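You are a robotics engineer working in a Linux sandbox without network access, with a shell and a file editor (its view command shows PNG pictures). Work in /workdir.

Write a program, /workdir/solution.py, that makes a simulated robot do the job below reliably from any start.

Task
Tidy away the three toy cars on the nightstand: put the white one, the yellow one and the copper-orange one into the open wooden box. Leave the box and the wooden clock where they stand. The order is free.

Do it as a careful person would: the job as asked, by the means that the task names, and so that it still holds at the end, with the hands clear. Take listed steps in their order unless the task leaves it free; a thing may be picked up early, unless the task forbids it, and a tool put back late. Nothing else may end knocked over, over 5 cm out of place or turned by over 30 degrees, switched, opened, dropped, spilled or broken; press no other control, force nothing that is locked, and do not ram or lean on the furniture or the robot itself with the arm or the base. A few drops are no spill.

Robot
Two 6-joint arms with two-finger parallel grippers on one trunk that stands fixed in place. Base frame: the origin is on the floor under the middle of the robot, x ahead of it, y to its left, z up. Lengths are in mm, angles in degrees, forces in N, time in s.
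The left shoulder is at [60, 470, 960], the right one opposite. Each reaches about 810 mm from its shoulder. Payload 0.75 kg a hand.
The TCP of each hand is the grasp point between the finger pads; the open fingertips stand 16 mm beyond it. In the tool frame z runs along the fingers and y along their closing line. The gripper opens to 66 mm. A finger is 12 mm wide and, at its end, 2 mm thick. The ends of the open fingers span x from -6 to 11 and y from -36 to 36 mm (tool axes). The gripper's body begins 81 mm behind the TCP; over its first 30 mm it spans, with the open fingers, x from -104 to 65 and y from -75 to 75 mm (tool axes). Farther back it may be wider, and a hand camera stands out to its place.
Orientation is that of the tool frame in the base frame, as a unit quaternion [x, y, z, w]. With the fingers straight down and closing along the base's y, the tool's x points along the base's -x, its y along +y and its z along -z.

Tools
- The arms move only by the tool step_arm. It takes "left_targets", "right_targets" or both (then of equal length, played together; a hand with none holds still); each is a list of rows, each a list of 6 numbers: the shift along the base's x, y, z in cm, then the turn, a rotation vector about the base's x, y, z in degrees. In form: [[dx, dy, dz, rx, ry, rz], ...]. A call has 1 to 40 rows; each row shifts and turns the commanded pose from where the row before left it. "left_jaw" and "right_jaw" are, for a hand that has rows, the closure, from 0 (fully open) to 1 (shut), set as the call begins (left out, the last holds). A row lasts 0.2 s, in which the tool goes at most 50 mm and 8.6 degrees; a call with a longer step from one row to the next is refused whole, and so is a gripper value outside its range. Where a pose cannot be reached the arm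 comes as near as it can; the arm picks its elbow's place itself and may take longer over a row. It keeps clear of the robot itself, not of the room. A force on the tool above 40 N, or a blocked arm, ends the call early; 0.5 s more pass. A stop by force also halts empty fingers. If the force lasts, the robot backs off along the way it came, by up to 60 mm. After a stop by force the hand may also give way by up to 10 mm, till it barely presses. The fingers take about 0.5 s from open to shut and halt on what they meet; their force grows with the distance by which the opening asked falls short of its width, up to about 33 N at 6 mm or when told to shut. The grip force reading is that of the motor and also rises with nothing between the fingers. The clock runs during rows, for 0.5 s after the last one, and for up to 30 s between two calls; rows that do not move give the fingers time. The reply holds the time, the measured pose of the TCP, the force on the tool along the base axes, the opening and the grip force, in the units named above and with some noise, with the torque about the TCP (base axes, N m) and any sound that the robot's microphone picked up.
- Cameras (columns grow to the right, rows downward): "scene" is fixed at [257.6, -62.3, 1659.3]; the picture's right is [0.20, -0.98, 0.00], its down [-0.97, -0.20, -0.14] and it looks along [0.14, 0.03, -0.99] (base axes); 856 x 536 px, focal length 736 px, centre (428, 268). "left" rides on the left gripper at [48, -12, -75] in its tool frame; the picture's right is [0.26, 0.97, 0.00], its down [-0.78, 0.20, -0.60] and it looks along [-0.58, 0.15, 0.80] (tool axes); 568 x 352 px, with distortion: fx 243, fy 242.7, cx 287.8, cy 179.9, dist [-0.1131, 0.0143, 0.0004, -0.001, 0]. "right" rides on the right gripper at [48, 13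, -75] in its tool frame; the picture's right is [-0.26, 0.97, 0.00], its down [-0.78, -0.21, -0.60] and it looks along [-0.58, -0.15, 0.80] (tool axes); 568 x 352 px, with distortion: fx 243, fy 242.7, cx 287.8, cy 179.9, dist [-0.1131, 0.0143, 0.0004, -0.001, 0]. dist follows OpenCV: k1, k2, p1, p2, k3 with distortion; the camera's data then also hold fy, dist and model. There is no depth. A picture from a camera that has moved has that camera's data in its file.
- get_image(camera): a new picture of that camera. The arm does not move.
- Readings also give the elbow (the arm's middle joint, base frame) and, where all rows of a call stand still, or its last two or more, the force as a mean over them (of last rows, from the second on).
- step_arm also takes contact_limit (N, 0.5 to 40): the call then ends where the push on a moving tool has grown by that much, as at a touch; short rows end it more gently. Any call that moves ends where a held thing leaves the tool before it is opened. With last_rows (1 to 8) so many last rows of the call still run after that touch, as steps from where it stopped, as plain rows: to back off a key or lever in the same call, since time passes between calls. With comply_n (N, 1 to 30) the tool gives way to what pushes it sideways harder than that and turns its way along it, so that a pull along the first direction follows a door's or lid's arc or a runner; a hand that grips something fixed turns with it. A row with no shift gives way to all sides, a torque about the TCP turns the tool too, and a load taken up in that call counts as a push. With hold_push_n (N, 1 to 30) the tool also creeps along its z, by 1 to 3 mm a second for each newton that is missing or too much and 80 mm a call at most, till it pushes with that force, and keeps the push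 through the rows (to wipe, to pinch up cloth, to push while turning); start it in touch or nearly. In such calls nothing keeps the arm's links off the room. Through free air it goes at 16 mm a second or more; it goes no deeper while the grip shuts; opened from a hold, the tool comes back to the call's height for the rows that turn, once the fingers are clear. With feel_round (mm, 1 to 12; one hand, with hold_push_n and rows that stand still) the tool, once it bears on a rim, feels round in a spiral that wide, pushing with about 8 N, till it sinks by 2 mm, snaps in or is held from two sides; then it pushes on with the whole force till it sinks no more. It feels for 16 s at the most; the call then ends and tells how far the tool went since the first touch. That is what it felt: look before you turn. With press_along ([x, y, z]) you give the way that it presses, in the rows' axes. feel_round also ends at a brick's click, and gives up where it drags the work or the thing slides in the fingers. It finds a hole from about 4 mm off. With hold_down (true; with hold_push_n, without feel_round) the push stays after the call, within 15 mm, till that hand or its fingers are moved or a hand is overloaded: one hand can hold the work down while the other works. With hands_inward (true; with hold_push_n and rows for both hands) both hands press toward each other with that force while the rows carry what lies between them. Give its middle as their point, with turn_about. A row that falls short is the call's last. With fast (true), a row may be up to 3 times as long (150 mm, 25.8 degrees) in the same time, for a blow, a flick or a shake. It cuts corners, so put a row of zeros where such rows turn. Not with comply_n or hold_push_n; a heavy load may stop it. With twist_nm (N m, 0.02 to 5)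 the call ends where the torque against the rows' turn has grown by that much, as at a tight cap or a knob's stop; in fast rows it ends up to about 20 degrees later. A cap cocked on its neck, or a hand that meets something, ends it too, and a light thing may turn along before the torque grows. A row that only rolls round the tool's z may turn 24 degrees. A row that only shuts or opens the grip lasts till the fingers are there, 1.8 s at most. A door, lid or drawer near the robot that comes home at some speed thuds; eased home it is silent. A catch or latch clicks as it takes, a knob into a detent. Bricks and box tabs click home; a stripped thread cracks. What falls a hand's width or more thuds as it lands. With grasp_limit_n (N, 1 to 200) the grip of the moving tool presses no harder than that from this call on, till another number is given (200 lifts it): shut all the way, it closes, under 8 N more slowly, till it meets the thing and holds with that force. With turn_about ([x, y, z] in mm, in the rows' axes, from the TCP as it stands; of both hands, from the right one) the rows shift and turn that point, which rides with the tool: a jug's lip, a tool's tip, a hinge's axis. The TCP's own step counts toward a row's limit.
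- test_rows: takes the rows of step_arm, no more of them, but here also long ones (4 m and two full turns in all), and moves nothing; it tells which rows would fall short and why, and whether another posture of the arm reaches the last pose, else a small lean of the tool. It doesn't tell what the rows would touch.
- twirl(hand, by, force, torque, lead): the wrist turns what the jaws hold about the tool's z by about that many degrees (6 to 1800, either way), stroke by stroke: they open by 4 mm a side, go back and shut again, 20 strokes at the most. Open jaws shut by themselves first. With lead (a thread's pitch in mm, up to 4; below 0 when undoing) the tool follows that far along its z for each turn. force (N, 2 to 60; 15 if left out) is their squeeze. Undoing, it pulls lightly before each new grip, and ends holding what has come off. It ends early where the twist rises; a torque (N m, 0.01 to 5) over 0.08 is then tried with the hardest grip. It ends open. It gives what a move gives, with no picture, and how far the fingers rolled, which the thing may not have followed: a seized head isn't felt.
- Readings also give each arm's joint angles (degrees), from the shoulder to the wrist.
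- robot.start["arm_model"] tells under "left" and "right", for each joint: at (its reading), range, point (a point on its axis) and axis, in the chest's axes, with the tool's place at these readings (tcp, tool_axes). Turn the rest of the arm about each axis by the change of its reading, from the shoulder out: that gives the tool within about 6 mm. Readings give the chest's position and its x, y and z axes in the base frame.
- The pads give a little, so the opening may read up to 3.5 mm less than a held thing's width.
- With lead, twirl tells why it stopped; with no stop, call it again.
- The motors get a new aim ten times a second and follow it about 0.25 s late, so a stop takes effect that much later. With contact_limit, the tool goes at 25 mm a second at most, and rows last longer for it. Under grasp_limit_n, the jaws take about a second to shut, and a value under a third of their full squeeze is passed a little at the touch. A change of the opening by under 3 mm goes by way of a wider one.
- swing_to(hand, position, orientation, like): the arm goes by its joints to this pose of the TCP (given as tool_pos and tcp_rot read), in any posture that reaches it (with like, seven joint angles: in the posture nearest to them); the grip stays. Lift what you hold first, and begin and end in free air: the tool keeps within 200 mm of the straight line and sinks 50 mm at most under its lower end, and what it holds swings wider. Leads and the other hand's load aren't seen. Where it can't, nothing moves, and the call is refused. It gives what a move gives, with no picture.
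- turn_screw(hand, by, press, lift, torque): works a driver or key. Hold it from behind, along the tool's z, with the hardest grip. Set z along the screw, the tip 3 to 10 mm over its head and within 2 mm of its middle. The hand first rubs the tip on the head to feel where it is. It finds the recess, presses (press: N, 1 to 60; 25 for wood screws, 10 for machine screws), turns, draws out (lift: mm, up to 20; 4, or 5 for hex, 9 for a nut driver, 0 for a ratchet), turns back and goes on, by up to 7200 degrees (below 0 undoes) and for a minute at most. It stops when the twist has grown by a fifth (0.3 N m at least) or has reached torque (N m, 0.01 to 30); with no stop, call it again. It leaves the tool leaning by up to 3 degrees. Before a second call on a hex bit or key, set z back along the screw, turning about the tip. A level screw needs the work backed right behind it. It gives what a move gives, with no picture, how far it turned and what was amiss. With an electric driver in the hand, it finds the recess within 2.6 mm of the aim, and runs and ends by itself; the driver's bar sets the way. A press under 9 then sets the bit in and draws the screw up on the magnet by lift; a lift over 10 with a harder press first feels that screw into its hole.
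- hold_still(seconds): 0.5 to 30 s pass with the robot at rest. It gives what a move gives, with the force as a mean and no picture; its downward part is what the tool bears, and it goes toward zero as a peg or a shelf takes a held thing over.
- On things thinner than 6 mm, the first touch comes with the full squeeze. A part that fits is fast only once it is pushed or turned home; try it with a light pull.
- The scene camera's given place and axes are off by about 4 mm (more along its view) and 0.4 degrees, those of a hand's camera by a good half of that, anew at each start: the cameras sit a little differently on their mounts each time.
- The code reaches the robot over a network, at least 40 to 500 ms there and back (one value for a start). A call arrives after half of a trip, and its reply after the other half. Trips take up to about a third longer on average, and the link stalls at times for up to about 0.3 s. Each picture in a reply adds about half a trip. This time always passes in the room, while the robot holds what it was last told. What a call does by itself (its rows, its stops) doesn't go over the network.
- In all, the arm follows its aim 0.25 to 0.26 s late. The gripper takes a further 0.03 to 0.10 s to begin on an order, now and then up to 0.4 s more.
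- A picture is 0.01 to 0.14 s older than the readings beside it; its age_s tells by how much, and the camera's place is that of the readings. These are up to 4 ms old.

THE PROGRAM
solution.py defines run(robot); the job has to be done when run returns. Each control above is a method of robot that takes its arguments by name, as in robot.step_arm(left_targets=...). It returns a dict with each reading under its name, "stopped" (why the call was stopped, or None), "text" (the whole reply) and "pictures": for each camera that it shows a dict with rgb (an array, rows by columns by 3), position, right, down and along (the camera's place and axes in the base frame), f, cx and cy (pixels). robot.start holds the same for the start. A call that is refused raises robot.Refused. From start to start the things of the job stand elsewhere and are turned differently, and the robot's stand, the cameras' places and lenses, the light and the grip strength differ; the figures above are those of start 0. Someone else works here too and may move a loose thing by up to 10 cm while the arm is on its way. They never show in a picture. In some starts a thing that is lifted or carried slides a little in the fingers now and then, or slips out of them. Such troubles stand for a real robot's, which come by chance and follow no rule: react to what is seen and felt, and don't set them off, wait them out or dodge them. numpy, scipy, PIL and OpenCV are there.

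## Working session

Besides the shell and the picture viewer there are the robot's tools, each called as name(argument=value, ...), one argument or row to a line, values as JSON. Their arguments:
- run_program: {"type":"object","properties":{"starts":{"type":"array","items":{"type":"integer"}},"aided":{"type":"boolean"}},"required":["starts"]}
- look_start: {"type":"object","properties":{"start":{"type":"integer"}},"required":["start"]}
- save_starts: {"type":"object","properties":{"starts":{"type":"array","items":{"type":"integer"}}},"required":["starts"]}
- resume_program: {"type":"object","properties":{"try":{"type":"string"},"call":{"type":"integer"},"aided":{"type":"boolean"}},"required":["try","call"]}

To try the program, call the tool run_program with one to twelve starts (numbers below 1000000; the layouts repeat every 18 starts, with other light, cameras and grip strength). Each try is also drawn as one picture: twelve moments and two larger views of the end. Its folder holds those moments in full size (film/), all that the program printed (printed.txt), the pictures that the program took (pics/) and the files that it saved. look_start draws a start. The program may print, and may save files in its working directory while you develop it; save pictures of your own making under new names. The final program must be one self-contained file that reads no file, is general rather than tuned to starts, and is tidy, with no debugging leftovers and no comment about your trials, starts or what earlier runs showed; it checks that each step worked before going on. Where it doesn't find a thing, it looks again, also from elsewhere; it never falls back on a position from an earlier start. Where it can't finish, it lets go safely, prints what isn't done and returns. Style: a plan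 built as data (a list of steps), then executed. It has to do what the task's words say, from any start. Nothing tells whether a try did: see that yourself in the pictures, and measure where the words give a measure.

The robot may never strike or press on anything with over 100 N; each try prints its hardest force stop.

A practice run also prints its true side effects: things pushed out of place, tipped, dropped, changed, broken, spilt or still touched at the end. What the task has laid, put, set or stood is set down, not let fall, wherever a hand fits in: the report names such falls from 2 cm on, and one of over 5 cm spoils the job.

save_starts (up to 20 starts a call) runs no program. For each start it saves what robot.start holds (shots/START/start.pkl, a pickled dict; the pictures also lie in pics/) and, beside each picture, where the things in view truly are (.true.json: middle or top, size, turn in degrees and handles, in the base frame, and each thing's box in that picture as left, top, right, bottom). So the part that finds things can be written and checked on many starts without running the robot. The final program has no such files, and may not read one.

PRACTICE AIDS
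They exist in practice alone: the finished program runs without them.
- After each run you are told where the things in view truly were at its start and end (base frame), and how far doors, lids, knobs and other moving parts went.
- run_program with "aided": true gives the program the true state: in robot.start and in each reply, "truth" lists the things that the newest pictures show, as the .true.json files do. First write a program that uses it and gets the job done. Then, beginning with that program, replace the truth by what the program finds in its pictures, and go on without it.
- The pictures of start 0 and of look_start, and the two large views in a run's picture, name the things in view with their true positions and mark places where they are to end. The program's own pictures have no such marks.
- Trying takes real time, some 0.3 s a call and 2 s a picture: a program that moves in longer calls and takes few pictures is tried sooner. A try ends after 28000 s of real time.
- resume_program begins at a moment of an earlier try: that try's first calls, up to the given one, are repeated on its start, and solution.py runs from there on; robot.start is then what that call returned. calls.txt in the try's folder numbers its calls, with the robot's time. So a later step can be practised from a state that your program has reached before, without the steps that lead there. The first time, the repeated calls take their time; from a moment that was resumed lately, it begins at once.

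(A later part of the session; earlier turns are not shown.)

```bash
cd /workdir; grep -v "   off\|   gap" runs/007_start13/trace.txt | cut -c1-170
```

```text
[  0    0s    0r] find_room
[  1    0s    7r]  room (470,-124,0|16) err(-0,6|-74) stand (462,-170,691|0) 0.29
[  1    0s    7r] park
[  1    0s    7r]  route l ok L31 B999 K102 C999 o132 J14 peak 0.07 to [290. 386. 964.]
[  3   11s   15r] park
[  3   11s   17r]  route r ok L12 B999 K65 C999 o53 J16 peak 0.44 to [ 301. -513.  964.]
[  5   18s   23r] find_room
[  6   18s   29r]  room (470,-124,0|16)  stand (461,-170,691|-0) 0.31
[  6   18s   29r] look
[  7   18s   36r]  box (460,-78,691|86) err(-0,8|0) 0.35
[  7   18s   37r]  clock (616,-328,791|-1) err(-0,7|-1) 0.59
[  7   18s   40r]  cars r0 w (328,52,701|123) err(1,9|0) 0.67; y (480,-420,701|-105) err(1,8|0) 0.74; c (432,50,701|-51) err(0,10|-0) 0.55;
[  7   18s   48r] MOVE yellow right cost 0.71 tilt -20->-21 grip (480,-423,708|75) rest (409,-98,709|158) BOX
[  7   18s   48r] reach
[  8   37s   61r]  route r ok L199 B265 K86 C39 o37 J25 peak 0.03 to [ 474. -442.  764.]
[ 10   45s   68r] choose_grip
[ 11   45s   71r]  cars r0 y (496,-391,701|87) err(-0,-28|12) 0.33;
[ 11   45s   72r]  cars r90 y (489,-386,701|-97) err(-7,-23|8) 0.39;
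[ 11   45s   72r]  cars r180 y (499,-373,701|77) err(3,-10|2) 0.51;
[ 11   45s   73r]  cars r270 y (495,-388,701|-71) err(-1,-25|34) 0.45;
[ 11   45s   73r]  sighted (501,-368,704|77) err(5,-5|2) in tool [54.5  8.2 84.1]
[ 11   45s   73r]   drift [0. 0.]
[ 11   45s   74r] close_in
[ 11   45s   76r]  route r ok L185 B211 K48 C9 o37 J22 peak 0.06 to [ 496. -383.  732.]
[ 13   52s   85r]  cars r0 y (503,-367,701|-106) err(7,-4|-1) 0.86;
[ 13   52s   85r]  sighted (503,-368,705|-107) err(7,-5|-2) in tool [ 0.5  1.1 30.5]
[ 13   52s   85r] grip gripz 711.9 restz 719.8 tilt -30->-21 cost 0.67
[ 21   62s   96r]    touch True z 709.8 steps [2.6 2.4 4.  1.2 0.1 0. ] Fz [ 8.  8.  8.  7. 12. 20.  8.]
[ 22   64s   98r] lift
[ 23   66s  101r] carry
[ 23   66s  103r]  route r ok L26 B25 K37 C126 o60 J19 peak 0.13 to [407. -95. 805.]
[ 27   82s  126r] choose_place
[ 28   82s  128r]   load 0.74 moved [ 3.8  1.8 -0.6] pitch 17 err(0,-10|-2)
[ 28   82s  128r]  sighted box (449,-97,687|84) err(-11,-11|-2) rims [0.26 0.2 ] moved [-10. -20.  -4.]
[ 28   82s  128r]   drift [-10. -20.]
[ 28   82s  135r]  route r ok L19 B25 K204 C103 o50 J29 peak 0.21 to [ 409. -113.  800.]
[ 29   92s  145r] set_down gripz 711.9 restz 715.2 tilt -30->-22 cost 0.78
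[ 29   92s  146r]  route r ok L19 B16 K203 C82 o56 J18 peak 0.23 to [ 409. -113.  732.]
[ 37  103s  162r]    touch True z 719.3 steps [ 3.9  3.1  2.8  1.  -0.1  0. ] Fz [ 6.  6.  8.  6.  8. 10.  5.]
[ 37  103s  162r] let_go
[ 39  107s  168r]  route r ok L19 B15 K212 C79 o47 J19 peak 0.23 to [ 409. -114.  801.]
[ 40  111s  172r] confirm
[ 41  111s  175r]  cars r0 y (408,-113,709|172) err(-3,-10|-1) 0.81;
[ 41  111s  175r]  sighted (408,-113,710|172) err(-3,-10|-1) in tool [-43.2  -1.3  78.5]
[ 41  111s  175r]   PLACED wanted [-21.  40.] error [0.8 7.8] yaw 6
[ 41  111s  175r] park
[ 41  111s  177r]  route r ok L19 B24 K167 C58 o54 J16 peak 0.23 to [ 301. -513.  964.]
[ 44  124s  189r] look
[ 45  124s  193r]  box (449,-97,691|86) err(-11,-11|0) 0.34
[ 45  124s  194r]  clock (605,-347,791|-1) err(-11,-12|-1) 0.58
[ 45  124s  197r]  cars r0 w (317,32,701|123) err(-10,-11|0) 0.67; y (403,-113,709|175) err(-8,-10|2) 0.61; c (422,30,701|-51) err(-10,-10|-0) 0.55;
[ 45  124s  203r] MOVE white right cost 1.02 tilt 0->0 grip (317,32,707|123) rest (405,-422,701|140) relay
[ 45  124s  203r] reach
[ 46  138s  213r]  route r ok L60 B27 K162 C42 o48 J5 peak 0.01 to [317.  32. 767.]
[ 49  150s  223r] choose_grip
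[ 50  150s  226r]  cars r0 w (327,39,701|123) err(-0,-4|-0) 0.79;
[ 50  150s  226r]  sighted (327,39,702|123) err(-0,-4|0) in tool [ 0.5 10.7 65.7]
[ 50  150s  226r]   drift [ -1. -13.]
[ 50  150s  226r] close_in
[ 50  150s  227r]  route r ok L66 B46 K296 C12 o58 J4 peak 0.04 to [327.  39. 732.]
[ 52  154s  233r]  cars r0 w (329,39,701|123) err(2,-4|-0) 0.68;
[ 52  154s  233r]  sighted (329,39,702|123) err(2,-4|0) in tool [ 0.1  3.1 29.9]
[ 52  154s  233r] grip gripz 708.3 restz 707.0 tilt 0->0 cost 1.00
[ 59  164s  242r]    touch True z 709.1 steps [ 3.3  4.2  1.2 -0.2  0. ] Fz [ 5.  6.  7. 10. 13.  6.]
[ 60  165s  244r] lift
[ 61  167s  246r] carry
[ 61  167s  248r]  route r ok L60 B23 K116 C50 o54 J3 peak 0.09 to [ 405. -422.  767.]
[ 66  185s  269r] check_load
[ 67  185s  272r]   load 0.69 moved [-1.1 -1.8 -6.9] pitch -10 err(-2,-2|-3)
[ 67  185s  272r] set_down gripz 708.3 restz 707.0 tilt 0->0 cost 1.00
[ 67  185s  272r]  route r ok L145 B197 K115 C249 o116 J16 peak 0.02 to [ 405. -422.  732.]
[ 77  197s  288r]    touch True z 714.6 steps [ 2.7  3.3  2.5  1.3  3.   1.1  0.1 -0.1] Fz [ 6.  7.  6.  6. 12. 12. 15. 21.  4.]
[ 77  197s  288r] let_go
[ 79  201s  292r]  route r ok L146 B201 K111 C252 o112 J16 peak 0.00 to [ 404. -424.  766.]
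[ 80  203s  294r] confirm
[ 81  203s  297r]  cars r0 w (406,-420,701|-39) err(-3,-1|-2) 0.83;
[ 81  203s  297r]  sighted (406,-420,703|-39) err(-3,-1|-2) in tool [ 1.7 -7.  61.9]
[ 81  203s  297r] park
[ 81  203s  297r]  route r ok L147 B213 K120 C36 o110 J21 peak 0.00 to [ 301. -513.  964.]
[ 82  208s  302r] look
[ 83  208s  305r]  box (459,-90,691|86) err(-1,-4|0) 0.33
[ 83  208s  306r]  clock (615,-340,791|-1) err(-1,-5|-1) 0.58
[ 83  208s  309r]  cars r0 w (407,-424,701|-37) err(-2,-5|0) 0.78; y (413,-106,709|174) err(2,-3|1) 0.61; c (431,37,701|-51) err(-1,-3|-0) 0.55;
[ 83  208s  315r] MOVE white right cost 0.78 tilt 30->40 grip (404,-421,708|143) rest (479,-68,709|26) BOX
[ 83  208s  315r] reach
[ 84  220s  324r]  route r ok L136 B169 K129 C35 o93 J12 peak 0.00 to [ 380. -403.  760.]
[ 86  228s  329r] choose_grip
[ 87  228s  333r]  cars r0 w (404,-428,701|-40) err(-5,-9|-3) 0.83;
[ 87  228s  333r]  sighted (406,-430,699|-40) err(-3,-11|-3) in tool [-2.6 -4.8 72.1]
[ 87  228s  333r]   drift [ -2. -19.]
[ 87  228s  333r] close_in
[ 87  228s  334r]  route r ok L126 B162 K142 C11 o92 J12 peak 0.04 to [ 394. -420.  726.]
[ 89  232s  339r]  cars r0 w (406,-429,701|-40) err(-3,-10|-3) 0.79;
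[ 89  232s  339r]  sighted (407,-430,700|-40) err(-2,-11|-3) in tool [-0.5  0.2 31.2]
[ 89  232s  339r] grip gripz 706.8 restz 716.8 tilt 30->40 cost 0.71
[ 95  240s  346r]    touch True z 709.5 steps [ 3.2  1.7  0.3 -0.1] Fz [ 8.  8. 16. 28. 12.]
[ 96  241s  347r] STOPPED stopped in row 1 (right hand): the force on the tool passed its limit at 40 N (the readings are from after the stop); the commanded pose is now 
[ 97  243s  348r] PRINT Trouble: the right arm was stopped: stopped in row 1 (right hand): the force on the tool passed its limit at 40 N (the readings are from after the
[ 97  243s  348r] draw_back
[ 97  243s  348r] draw_back
[ 98  244s  350r]  route r ok L116 B162 K121 C1 o92 J12 peak 1.30 to [ 379. -403.  760.]
[ 99  248s  353r] park
[ 99  248s  353r] park
[ 99  248s  353r]  route r ok L132 B164 K151 C32 o91 J12 peak 0.00 to [ 301. -513.  964.]
[101  253s  358r] look
[102  253s  361r]  box (458,-97,692|86) err(-2,-11|0) 0.33
[102  253s  362r]  clock (613,-347,791|-1) err(-3,-12|-1) 0.58
[102  253s  365r]  cars r0 w (405,-432,701|-36) err(-3,-11|1) 0.77; y (411,-112,709|174) err(0,-9|1) 0.61; c (430,30,701|-51) err(-2,-10|0) 0.55;
[102  253s  370r] MOVE white right cost 0.75 tilt 40->43 grip (402,-428,707|129) rest (470,-71,710|27) BOX
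[102  253s  370r] reach
[103  266s  378r]  route r ok L109 B141 K152 C28 o82 J15 peak 0.00 to [ 378. -398.  753.]
[105  272s  384r] choose_grip
[106  272s  388r]  cars r0 w (402,-432,701|-39) err(-6,-11|-2) 0.67;
[106  272s  388r]  sighted (403,-435,699|-39) err(-5,-14|-2) in tool [ 1.1 -2.  71. ]
[106  272s  388r]   drift [ -4. -22.]
[106  272s  389r] close_in
[106  272s  390r]  route r ok L93 B139 K154 C6 o80 J10 peak 0.18 to [ 391. -418.  723.]
[108  276s  396r]  cars r0 w (403,-431,701|-40) err(-5,-10|-3) 0.72;
[108  276s  396r]  sighted (405,-434,700|-39) err(-3,-13|-2) in tool [-0.9  0.  31.8]
[108  276s  396r] grip gripz 705.6 restz 715.7 tilt 40->43 cost 0.61
[113  283s  404r]    touch True z 709.4 steps [2.4 0.2 0. ] Fz [ 8. 12. 20. 11.]
[114  285s  407r] lift
[115  287s  411r] carry
[115  287s  414r]  route r ok L15 B27 K102 C50 o88 J3 peak 0.36 to [465. -73. 801.]
[118  298s  432r] choose_place
[119  298s  435r]   load 0.56 moved [ 1.9  1.6 -6.2] pitch -6 err(6,-10|-2)
[119  298s  435r]  sighted box (458,-95,689|84) err(-2,-9|-2) rims [0.16 0.28 0.12] moved [ 3.  5. -2.]
[119  298s  435r]   drift [ -1. -17.]
[119  298s  441r]  route r ok L16 B21 K172 C21 o126 J3 peak 0.31 to [482. -79. 799.]
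[120  307s  452r] set_down gripz 705.6 restz 713.8 tilt 40->36 cost 0.80
[120  307s  454r]  route r ok L16 B15 K171 C9 o114 J6 peak 0.31 to [482. -79. 734.]
[127  319s  473r]    touch True z 723.1 steps [3.1 3.1 1.3 0.5 0.3] Fz [ 9.  8.  7. 10. 11.  4.]
[127  319s  473r] let_go
[129  322s  478r]  route r ok L15 B13 K168 C34 o116 J6 peak 0.31 to [481. -78. 800.]
[130  327s  483r] confirm
[131  327s  487r]  cars r0 w (483,-78,709|16) err(-2,-12|-1) 0.66;
[131  327s  488r]  sighted (488,-77,704|18) err(3,-11|1) in tool [62.4 -9.2 72.1]
[131  327s  488r]   PLACED wanted [ 21. -27.] error [0.9 3.4] yaw 2
[131  327s  488r] park
[131  327s  489r]  route r ok L15 B18 K154 C63 o81 J6 peak 0.35 to [ 301. -513.  964.]
[134  339s  502r] look
[135  339s  506r]  box (458,-95,691|87) err(-2,-9|1) 0.32
[135  339s  506r]  clock (614,-345,791|-1) err(-2,-10|-1) 0.58
[135  339s  509r]  cars r0 w (483,-75,709|17) err(-2,-9|-0) 0.70; y (412,-110,709|174) err(1,-7|1) 0.61; c (431,33,701|-51) err(-1,-7|-0) 0.55;
[135  339s  514r] MOVE copper left cost 0.92 tilt 20->20 grip (429,35,708|129) rest (316,31,701|-80) relay
[135  339s  514r] reach
[136  350s  525r]  route l ok L101 B45 K300 C39 o135 J17 peak 0.00 to [416.  51. 764.]
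[138  358s  533r] choose_grip
[139  358s  537r]  cars r0 c (431,38,701|-47) err(-1,-2|4) 0.71;
[139  358s  537r]  sighted (431,37,700|-47) err(-1,-3|4) in tool [ 3.5  3.6 67.7]
[139  358s  537r]   drift [ -1. -13.]
[139  358s  537r] close_in
[139  358s  538r]  route l ok L99 B29 K289 C11 o138 J15 peak 0.04 to [424.  45. 730.]
[141  361s  544r]  cars r0 c (431,38,701|-47) err(-1,-2|4) 0.73;
[141  361s  544r]  sighted (431,38,700|-47) err(-1,-2|4) in tool [ 0.6 -0.4 31.2]
[141  361s  544r] grip gripz 707.5 restz 708.1 tilt 20->20 cost 0.90
[148  371s  555r]    touch True z 710.6 steps [3.1 2.5 1.2 0.5 0. ] Fz [ 7.  8.  9.  9. 16.  8.]
[149  372s  558r] lift
[150  374s  560r] carry
[150  374s  561r]  route l ok L82 B19 K276 C62 o41 J12 peak 0.08 to [311.  54. 764.]
[152  380s  571r] check_load
[153  380s  574r]   load 0.72 moved [-3.9 -0.6 -3.3] pitch 1 err(-0,-2|5)
[153  380s  574r] set_down gripz 707.5 restz 708.1 tilt 20->20 cost 0.90
[153  380s  576r]  route l ok L128 B30 K346 C103 o41 J9 peak 0.02 to [315.  34. 725.]
[162  392s  595r]    touch True z 710.2 steps [ 3.1  3.1  1.9  3.5  0.2 -0.1  0.1] Fz [ 7.  8.  7.  6.  8. 11. 13.  2.]
[162  392s  595r] let_go
[164  396s  600r]  route l ok L121 B39 K340 C117 o41 J9 peak 0.01 to [312.  55. 764.]
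[165  398s  602r] confirm
[166  398s  605r]  cars r0 c (315,29,701|-80) err(0,-2|4) 0.82;
[166  398s  606r]  sighted (315,28,699|-80) err(0,-3|4) in tool [-4.9 -1.  70.4]
[166  398s  606r] park
[166  398s  606r]  route l ok L113 B66 K363 C39 o42 J12 peak 0.01 to [290. 386. 964.]
[168  405s  613r] look
[169  405s  617r]  box (459,-91,692|86) err(-1,-5|0) 0.33
[169  405s  618r]  clock (615,-341,791|-1) err(-1,-6|-1) 0.59
[169  405s  620r]  cars r0 w (484,-70,709|17) err(-1,-4|-0) 0.70; y (413,-107,709|176) err(2,-4|3) 0.61; c (314,29,701|-84) err(-1,-2|0) 0.72;
[169  405s  625r] MOVE copper right cost 0.66 tilt 0->0 grip (314,29,707|96) rest (390,-390,701|100) relay
[169  405s  625r] reach
[170  416s  636r]  route r ok L67 B31 K187 C42 o49 J7 peak 0.00 to [314.  29. 767.]
[173  428s  649r] choose_grip
[174  428s  652r]  cars r0 c (314,28,701|-84) err(-1,-3|-0) 0.76;
[174  428s  652r]  sighted (314,27,699|-85) err(-1,-4|-1) in tool [-2.6 -1.9 68. ]
[174  428s  652r]   drift [ -1. -14.]
[174  428s  652r] close_in
[174  428s  653r]  route r ok L67 B26 K314 C12 o47 J8 peak 0.04 to [314.  27. 729.]
[176  432s  659r]  cars r0 c (316,27,701|-84) err(1,-4|-0) 0.78;
[176  432s  659r]  sighted (316,27,700|-85) err(1,-4|-1) in tool [ 0.4  2.  28.5]
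[176  432s  659r] grip gripz 706.2 restz 707.0 tilt 0->0 cost 0.64
[183  441s  669r]    touch True z 709.1 steps [2.8 3.6 0.2 0.1 0. ] Fz [ 6.  6.  7.  8. 11.  5.]
[184  442s  672r] lift
[185  444s  674r] carry
[185  444s  676r]  route r ok L60 B26 K117 C72 o48 J5 peak 0.14 to [ 390. -390.  767.]
[186  449s  682r] STOPPED stopped in row 10 (right hand): the held thing left the tool; the commanded pose is now the measured one
[187  450s  684r] PRINT Trouble: the copper car slipped out of the fingers
[187  450s  684r] draw_back
[187  450s  684r] draw_back
[187  450s  684r] park
[187  450s  684r] park
[187  450s  685r]  route r ok L64 B29 K188 C74 o55 J6 peak 0.01 to [ 301. -513.  964.]
[190  461s  698r] look
[191  461s  702r]  box (459,-92,691|87) err(-1,-6|1) 0.32
[191  461s  703r]  clock (615,-342,791|-1) err(-1,-7|-1) 0.58
[191  461s  705r]  cars r0 w (484,-72,709|16) err(-1,-6|-1) 0.71; y (413,-107,709|174) err(2,-4|1) 0.61; c (327,29,701|-76) err(-0,-4|0) 0.71;
[191  461s  710r] MOVE copper right cost 0.65 tilt 0->0 grip (327,29,707|104) rest (390,-391,701|-80) relay
[191  461s  710r] reach
[192  472s  721r]  route r ok L59 B29 K182 C42 o50 J6 peak 0.01 to [327.  29. 767.]
[195  484s  734r] choose_grip
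[196  484s  736r]  cars r0 c (326,30,701|-76) err(-1,-3|-0) 0.75;
[196  484s  736r]  sighted (326,29,699|-77) err(-1,-4|-1) in tool [ 0.5 -1.3 69.2]
[196  484s  736r]   drift [ -1. -14.]
[196  484s  736r] close_in
[196  484s  737r]  route r ok L58 B32 K298 C12 o57 J6 peak 0.04 to [326.  29. 729.]
[198  488s  744r]  cars r0 c (328,29,701|-77) err(1,-4|-1) 0.78;
[198  488s  744r]  sighted (328,29,700|-77) err(1,-4|-1) in tool [-0.3  2.5 29. ]
[198  488s  744r] grip gripz 705.7 restz 707.0 tilt 0->0 cost 0.64
[204  496s  753r]    touch True z 709.2 steps [4.1 1.7 0.  0. ] Fz [ 6.  7.  7. 13.  6.]
[205  498s  755r] lift
[206  499s  758r] carry
[206  499s  760r]  route r ok L60 B14 K117 C73 o53 J5 peak 0.13 to [ 390. -391.  767.]
[209  511s  777r] check_load
[210  511s  779r]   load 0.62 moved [ 0.6  1.4 -1.6] pitch 4 err(0,-2|-2)
[210  511s  779r] set_down gripz 705.7 restz 707.0 tilt 0->0 cost 0.64
[210  511s  779r]  route r ok L127 B173 K115 C221 o117 J13 peak 0.00 to [ 390. -391.  724.]
[218  521s  794r]    touch True z 708.3 steps [2.7 3.1 3.2 1.2 0.7 0. ] Fz [ 6.  7.  8.  6. 11. 18.  6.]
[218  521s  794r] let_go
[220  525s  798r]  route r ok L127 B175 K116 C224 o117 J14 peak 0.00 to [ 392. -392.  768.]
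[221  526s  800r] confirm
[222  526s  802r]  cars r0 c (391,-389,701|-79) err(-0,-1|-2) 0.75;
[222  526s  802r]  sighted (391,-389,700|-80) err(-0,-1|-3) in tool [ 3.4 -0.4 67.9]
[222  526s  802r] park
[222  526s  803r]  route r ok L127 B189 K116 C43 o112 J20 peak 0.00 to [ 301. -513.  964.]
[223  532s  807r] look
[224  532s  811r]  box (459,-92,691|86) err(-1,-6|0) 0.32
[224  532s  812r]  clock (614,-342,792|-1) err(-2,-7|-1) 0.58
[224  532s  814r]  cars r0 w (484,-72,709|17) err(-1,-6|-0) 0.70; y (413,-107,709|175) err(2,-4|2) 0.61; c (390,-394,701|-77) err(-1,-6|-0) 0.75;
[224  532s  818r] MOVE copper right cost 0.47 tilt 40->40 grip (391,-399,707|-77) rest (507,-119,709|-38) BOX
[224  532s  818r] reach
[225  543s  828r]  route r ok L187 B257 K117 C30 o62 J20 peak 0.00 to [ 400. -436.  753.]
[228  555s  838r] choose_grip
[229  555s  841r]  cars r0 c (399,-378,701|-79) err(8,10|-2) 0.51;
[229  555s  841r]  sighted (399,-384,704|-80) err(8,4|-3) in tool [ -8.4 -12.7  70.1]
[229  555s  841r]   drift [ -1. -14.]
[229  555s  841r] close_in
[229  555s  842r]  route r ok L196 B224 K103 C10 o62 J19 peak 0.06 to [ 403. -404.  729.]
[231  559s  848r]  cars r0 c (397,-382,701|-79) err(6,6|-2) 0.43;
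[231  559s  849r]  cars r90 c (419,-396,701|51) err(28,-8|-52) 0.41;
[231  559s  850r]  cars r180 c (424,-388,701|42) err(33,-0|-61) 0.37;
[231  559s  851r]  cars r270 c (417,-396,701|-127) err(26,-8|-50) 0.47;
[231  559s  851r] PRINT Trouble: the copper car is not where it should be
[231  559s  851r] draw_back
[231  559s  851r] draw_back
[232  565s  857r]  route r ok L196 B224 K103 C8 o62 J19 peak 0.08 to [ 399. -436.  753.]
[233  568s  861r] park
[233  568s  861r] park
[233  568s  861r]  route r ok L195 B257 K115 C27 o60 J20 peak 0.00 to [ 290. -554.  964.]
[235  574s  867r] look
[236  574s  871r]  box (459,-92,691|87) err(-1,-6|1) 0.32
[236  574s  872r]  clock (615,-342,791|-1) err(-1,-7|-1) 0.58
[236  574s  874r]  cars r0 w (484,-72,709|17) err(-1,-6|-0) 0.70; y (413,-108,709|176) err(2,-5|3) 0.61; c (390,-394,701|-77) err(-1,-6|-0) 0.75;
[236  574s  879r] MOVE copper right cost 0.41 tilt 30->36 grip (389,-390,708|103) rest (511,-116,709|-29) BOX
[236  574s  879r] reach
[237  585s  889r]  route r ok L65 B113 K128 C35 o102 J24 peak 0.00 to [ 383. -361.  760.]
[240  595s  900r] choose_grip
[241  595s  903r]  cars r0 c (385,-392,701|-80) err(-6,-4|-3) 0.81;
[241  595s  903r]  sighted (385,-394,699|-80) err(-6,-6|-3) in tool [ 1.  -4.8 68.8]
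[241  595s  903r]   drift [ -7. -15.]
[241  595s  903r] close_in
[241  595s  904r]  route r ok L61 B112 K129 C11 o104 J23 peak 0.04 to [ 382. -379.  726.]
[243  599s  910r]  cars r0 c (386,-394,701|-80) err(-5,-6|-3) 0.77;
[243  599s  910r]  sighted (386,-395,700|-80) err(-5,-7|-3) in tool [-1.1  1.8 31. ]
[243  599s  910r] grip gripz 707.2 restz 716.1 tilt 30->36 cost 0.38
[249  607s  919r]    touch True z 709.6 steps [ 2.6  1.9  0.2 -0. ] Fz [ 9.  7. 10. 16. 10.]
[250  609s  922r] lift
[251  611s  924r] carry
[251  611s  926r]  route r ok L23 B21 K91 C59 o79 J6 peak 0.13 to [ 507. -114.  801.]
[253  618s  936r] choose_place
[254  618s  938r]   load 0.29 moved [-1.3  1.3  4.7] pitch -39 err(-2,-16|-31)
[254  618s  938r]  sighted box (462,-106,685|86) err(2,-20|-0) rims [0.15] moved [  8. -14.  -7.]
[254  618s  938r]   drift [ -7. -15.]
[254  618s  943r]  route r ok L16 B32 K127 C39 o110 J10 peak 0.24 to [ 505. -130.  794.]
[255  627s  952r] set_down gripz 707.2 restz 709.3 tilt 30->37 cost 0.52
[255  627s  955r]  route r ok L17 B10 K127 C5 o93 J6 peak 0.28 to [ 505. -130.  726.]
[262  640s  973r]    touch True z 721.1 steps [ 3.  -0.1  0.1  0.8] Fz [ 7.  8.  9. 10. -1.]
[262  640s  973r] let_go
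[264  644s  979r]  route r ok L15 B12 K132 C24 o95 J7 peak 0.32 to [ 505. -129.  795.]
[266  651s  984r] confirm
[267  651s  987r]  cars r0 c (512,-137,709|-37) err(-3,-11|-2) 0.63;
[267  651s  987r]  sighted (516,-140,703|-36) err(1,-14|-1) in tool [ 47.6 -47.   65.4]
[267  651s  987r]   PLACED wanted [-23. -49.] error [ -7.5 -10.1] yaw 1
[267  651s  987r] park
[267  651s  989r]  route r ok L17 B15 K110 C58 o82 J9 peak 0.22 to [ 301. -513.  964.]
[270  663s  999r] look
[271  663s 1003r]  box (453,-96,691|85) err(-6,-6|0) 0.31
[271  663s 1004r]  clock (609,-342,791|-1) err(-7,-7|-1) 0.58
[271  663s 1007r]  cars r0 w (478,-75,709|15) err(-6,-6|-1) 0.72; y (407,-110,709|174) err(-3,-5|2) 0.59; c (509,-131,709|-35) err(-6,-5|-0) 0.48;
[271  663s 1007r] MOVE None
[271  663s 1007r] PRINT All three cars are in the box.
[271  663s 1007r] end
```

```bash
cd /workdir && wc -l parts/*.py && cat parts/p1.py parts/p2.py
```

```text
  148 parts/p1.py
  107 parts/p2.py
  140 parts/p3.py
  323 parts/p4.py
  300 parts/p5.py
  491 parts/p6.py
 1509 total
"""Put the three toy cars on the nightstand into the wooden box.

The program looks, builds a plan for one car as a list of steps, executes it, and looks again.
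Lengths are in mm, angles in degrees, poses are 4 x 4 matrices in the robot's base frame.
"""
from dataclasses import dataclass, field, replace
from functools import partial
from itertools import product

import cv2
import numpy as np
from scipy.interpolate import BSpline
from scipy.optimize import minimize
from scipy.spatial import ConvexHull
from scipy.spatial.transform import Rotation
from scipy.special import expit

# ---------------------------------------------------------------- shapes of the things

TOP = 691.0                                  # height of the nightstand's top
STAND = np.array([190.0, 277.0])             # half its depth and width; its x points at the wall
LAMP_OVER_STAND = np.array([10.0, 49.0])     # where the pendant hangs, in the nightstand's axes
LAMP_LOOPS = 18
LAMP_WIRE = np.array([[35, 1448], [155, 1150], [96, 1009], [86, 1021], [35, 1213]], float)  # radius, z
BOX = np.array([70.0, 112.0])                # half its width and length
BOX_WALL, BOX_FLOOR, BOX_HEIGHT = 10.0, 8.0, 66.0
CLOCK = np.array([30.0, 65.0, 100.0])        # half its depth, width and height
CAR = np.array([36.0, 14.0, 10.0])           # half its length, width and height

# Colours as (brightness, red over green, green over blue) in logarithms, less the nightstand's.
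PAINTS = {"white": (0.8, -0.10, -0.07), "yellow": (0.4, 0.06, 0.82), "copper": (0.33, 0.21, 0.12)}
DARK = (-0.8, -0.07, -0.06)
BOX_WOOD = (-0.45, 0.12, 0.13)


# ---------------------------------------------------------------- geometry

UP = np.array([0.0, 0.0, 1.0])


def turn(axis, degrees):
    """Poses that turn about the x (0), y (1) or z (2) axis."""
    angle = np.radians(np.asarray(degrees, float))
    i, j = (axis + 1) % 3, (axis + 2) % 3
    pose = np.tile(np.eye(4), angle.shape + (1, 1))
    pose[..., i, i] = pose[..., j, j] = np.cos(angle)
    pose[..., j, i] = np.sin(angle)
    pose[..., i, j] = -pose[..., j, i]
    return pose


def shift(x=0.0, y=0.0, z=0.0):
    offset = np.stack(np.broadcast_arrays(x, y, z), -1)
    pose = np.tile(np.eye(4), offset.shape[:-1] + (1, 1))
    pose[..., :3, 3] = offset
    return pose


def standing(x, y, z, yaw):
    return shift(x, y, z) @ turn(2, yaw)


def inverse(pose):
    return np.linalg.inv(pose)


def place(pose, points):
    """Points (k x 3) given in the axes of one or many poses, in the outer axes."""
    return points @ np.swapaxes(pose[..., :3, :3], -1, -2) + pose[..., None, :3, 3]


def local(pose, points):
    return ((points - pose[:3, 3]).reshape(-1, 3) @ pose[:3, :3]).reshape(np.shape(points))


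def yaw_of(pose):
    return np.degrees(np.arctan2(pose[..., 1, 0], pose[..., 0, 0]))


def wrap(degrees, period=360.0):
    return (degrees + period / 2) % period - period / 2


def length(vectors):
    return np.sqrt(np.einsum("...i,...i->...", vectors, vectors))


def unit(vectors):
    return vectors / np.maximum(length(vectors), 1e-9)[..., None]


def apart(a, b):
    return length(a[..., :3, 3] - b[..., :3, 3])


def combinations(*axes):
    """Every combination of the axes' values, one column for each axis."""
    return np.stack(np.meshgrid(*axes, indexing="ij"), -1).reshape(-1, len(axes)).astype(float)


def block_distance(points, half):
    """Signed distance from a rectangle or block that lies about the origin."""
    out = np.array([np.abs(points[..., axis]) - size for axis, size in enumerate(half)])
    return np.sqrt((np.maximum(out, 0) ** 2).sum(0)) + np.minimum(out.max(0), 0)


def maximise(score, spread, count=96):
    """Random search that narrows round by round; score rates many parameter rows at once."""
    random = np.random.default_rng(0)
    best = np.zeros(len(spread))
    middle, cover = best, np.diag(np.square(spread, dtype=float))
    for _ in range(6):
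        tries = np.vstack([best, random.multivariate_normal(middle, cover, count)])
        scores = score(tries)
        elite = tries[np.argsort(-scores)[:count // 8]]
        best, middle = elite[0], elite.mean(0)
        cover = 0.25 * cover + 0.75 * np.cov(elite.T)
    return best, scores.max()


def solid(corners):
    """A convex solid as the planes of its faces."""
    return np.unique(ConvexHull(np.array(corners, float)).equations.round(6), axis=0)


def block(xs, ys, zs):
    return solid(list(product(xs, ys, zs)))


def centred_block(half):
    return block(*[(-size, size) for size in half])


def cast(solids, origin, rays):
    """For each ray: how far it goes to the first solid, which that is (-1 for none), the normal there."""
    reach = np.full(len(rays), np.inf)
    which = np.full(len(rays), -1)
    normal = np.zeros((len(rays), 3))
    for index, planes in enumerate(solids):
        slope = rays @ planes[:, :3].T
        meet = -(planes[:, :3] @ origin + planes[:, 3]) / np.where(np.abs(slope) < 1e-9, 1e-9, slope)
        entries = np.where(slope < -1e-9, meet, -np.inf)
        enter = entries.max(1)
        hit = (enter > 0) & (enter < np.where(slope < -1e-9, np.inf, meet).min(1)) & (enter < reach)
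        reach[hit], which[hit], normal[hit] = enter[hit], index, planes[entries[hit].argmax(1), :3]
    return reach, which, normal


# ---------------------------------------------------------------- the arms

UPPER_ARM = np.array([59.55, 300.0])
FOREARM, HAND = 300.0, 199.7
FINGER_TIP, OPEN = 16.0, 66.0
FINGERS_DOWN = turn(1, 180)
DESK = (shift(-60, 0, 800), np.array([250.0, 570.0, 36.0]))    # the slab that carries both arms

# Joints: waist, shoulder, elbow, forearm roll, wrist bend, wrist roll. The ranges keep a reserve,
# and keep the wrist bent so that each pose of the tool has one posture.
JOINT_LOW = np.array([-120.0, -60.0, 14.0, -130.0, 14.0, -168.0])
JOINT_HIGH = np.array([120.0, 67.5, 150.0, 130.0, 102.0, 168.0])

# Degrees by which each joint trails its command: by friction, and for each unit of load by more
# friction and by sag. The loads follow from how far out the elbow, the wrist and the hand are.
FRICTION = np.array([0.15, 0.42, 0.40, 0.15, 0.18, 0.2])
LOAD_FRICTION = np.array([0, 0.22, 0, 0, 0, 0])
LOAD_SAG = np.array([0, 0.41, 0.17, 0, 0.27, 0])
LOAD_LEVERS = np.array([[0, 0.5, -1, 0, 0, 0], [0, 0.25, 0.5, 0, -1, 0], [0, 0.25, 0.5, 0, 1, 0]]) / 100


def finger_section(z):
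    """Half width (tool x) and thickness (tool y) of a finger at this z of the tool."""
    back = FINGER_TIP - z
    return np.minimum(6 + 0.3 * back, 29), np.minimum(2 + 0.37 * back, 27)


def hand_balls(gap):
    """Balls (x, y, z, radius) in the tool's axes that fill the gripper; the fingers come first."""
    balls = []
    for side, z in product((-1, 1), (13, 4, -8, -22, -40, -60)):
        width, thick = finger_section(z)
        radius = max(thick / 2, 2.5)
        balls += [(edge * (width - radius), side * (gap + thick) / 2, z, radius) for edge in (-1, 1)]
    balls += [(edge * x, y, -95, 18) for edge in (-1, 1) for x, y in ((9, -58), (17, -21), (17, 21), (9, 58))]
    balls += [(53, 13, -81, 12), (53, -13, -81, 12), (-81, 0, -104, 31), (-46, 0, -110, 18)]
    balls += [(0, 0, -128, 29), (0, 0, -165, 29)]
    return np.array(balls, float)


FINGER_BALLS = 24
FOREARM_BALLS = np.array([(0, 7, 0, 25), (0, -7, 0, 25), (-35, 13, 0, 26), (-35, -13, 0, 26), (-75, 20, 0, 26),
                          (-75, -20, 0, 26), (-125, 0, 0, 29), (-170, 0, 0, 27), (-215, 0, 0, 28),
                          (-260, 0, 0, 36), (-300, 0, 0, 48)], float)


class Arm:
    """The kinematics of one arm. Joint angles count as the right arm's do, also for the left one."""

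    def __init__(self, name, start):
        self.name = name
        self.shoulder = np.add(start["arm_model"][name]["point"][1], start["chest position"])

    def links(self, joints):
        """The poses of the forearm's end and of the tool."""
        waist, lift, elbow, roll, bend, spin = np.moveaxis(joints, -1, 0)
        upper = standing(*self.shoulder, waist) @ turn(1, lift) @ shift(UPPER_ARM[0], 0, UPPER_ARM[1])
        forearm = upper @ turn(1, elbow - 90) @ turn(0, roll) @ shift(FOREARM)
        return forearm, forearm @ turn(1, bend) @ turn(0, spin) @ (shift(HAND) @ turn(1, 90))

    def tool(self, joints):
        return self.links(joints)[1]

    def joints(self, tool):
        """The joint angles for poses of the tool; a pose beyond reach gets a stretched elbow."""
        along = tool[..., :3, 2]
        x, y, z = np.moveaxis(tool[..., :3, 3] - HAND * along - self.shoulder, -1, 0)
        out, upper = np.hypot(x, y), np.hypot(*UPPER_ARM)
        span = np.hypot(out, z)
        opening = np.arccos(np.clip((upper ** 2 + span ** 2 - FOREARM ** 2) / (2 * upper * span), -1, 1))
        rise = np.arctan2(z, out) + opening
        waist = np.degrees(np.arctan2(y, x))
        lift = np.degrees(np.arctan2(UPPER_ARM[1], UPPER_ARM[0]) - rise)
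        droop = np.degrees(np.arctan2(upper * np.sin(rise) - z, out - upper * np.cos(rise)))
        wrist = np.swapaxes(turn(2, waist) @ turn(1, droop), -1, -2) @ tool @ turn(1, -90)
        roll = np.degrees(np.arctan2(wrist[..., 1, 0], -wrist[..., 2, 0]))
        bend = np.degrees(np.arccos(np.clip(wrist[..., 0, 0], -1, 1)))
        spin = np.degrees(np.arctan2(wrist[..., 0, 1], wrist[..., 0, 2]))
        return np.stack([waist, lift, droop + 90 - lift, roll, bend, spin], -1)

    def command(self, joints, drag):
        """The poses to ask for, so that the soft joints come to these angles; drag is the way each last moved."""
        forearm, tool = self.links(joints)
        masses = np.stack([forearm @ shift(-FOREARM), forearm, tool @ shift(0, 0, -110)], -3)[..., :3, 3]
        loads = ((masses - self.shoulder) @ turn(2, joints[..., 0])[..., :3, :1])[..., 0] @ LOAD_LEVERS
        return self.tool(joints + (FRICTION + LOAD_FRICTION * loads) * drag - LOAD_SAG * loads)

    def balls(self, joints, gap):
        """Middles and radii of the balls that fill the hand and the forearm."""
        forearm, tool = self.links(joints)
        hand = hand_balls(gap)
        middles = np.concatenate([place(tool, hand[:, :3]), place(forearm, FOREARM_BALLS[:, :3])], -2)
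        return middles, np.concatenate([hand[:, 3], FOREARM_BALLS[:, 3]])

    def bulk(self, joints):
        """A few large balls that hold the hand and the forearm, for the other arm to keep clear of."""
        forearm, tool = self.links(joints)
        middles = np.vstack([place(tool, np.array([(0, 0, -30), (-15, 0, -105)])),
                             place(forearm, combinations((-30, -150, -270), [0], [0]))])
        return middles, np.array([60.0, 98.0, 60.0, 60.0, 65.0])


def joint_room(joints):
    """How far the joints are inside their ranges."""
    return np.minimum(joints - JOINT_LOW, JOINT_HIGH - joints).min(-1)
```

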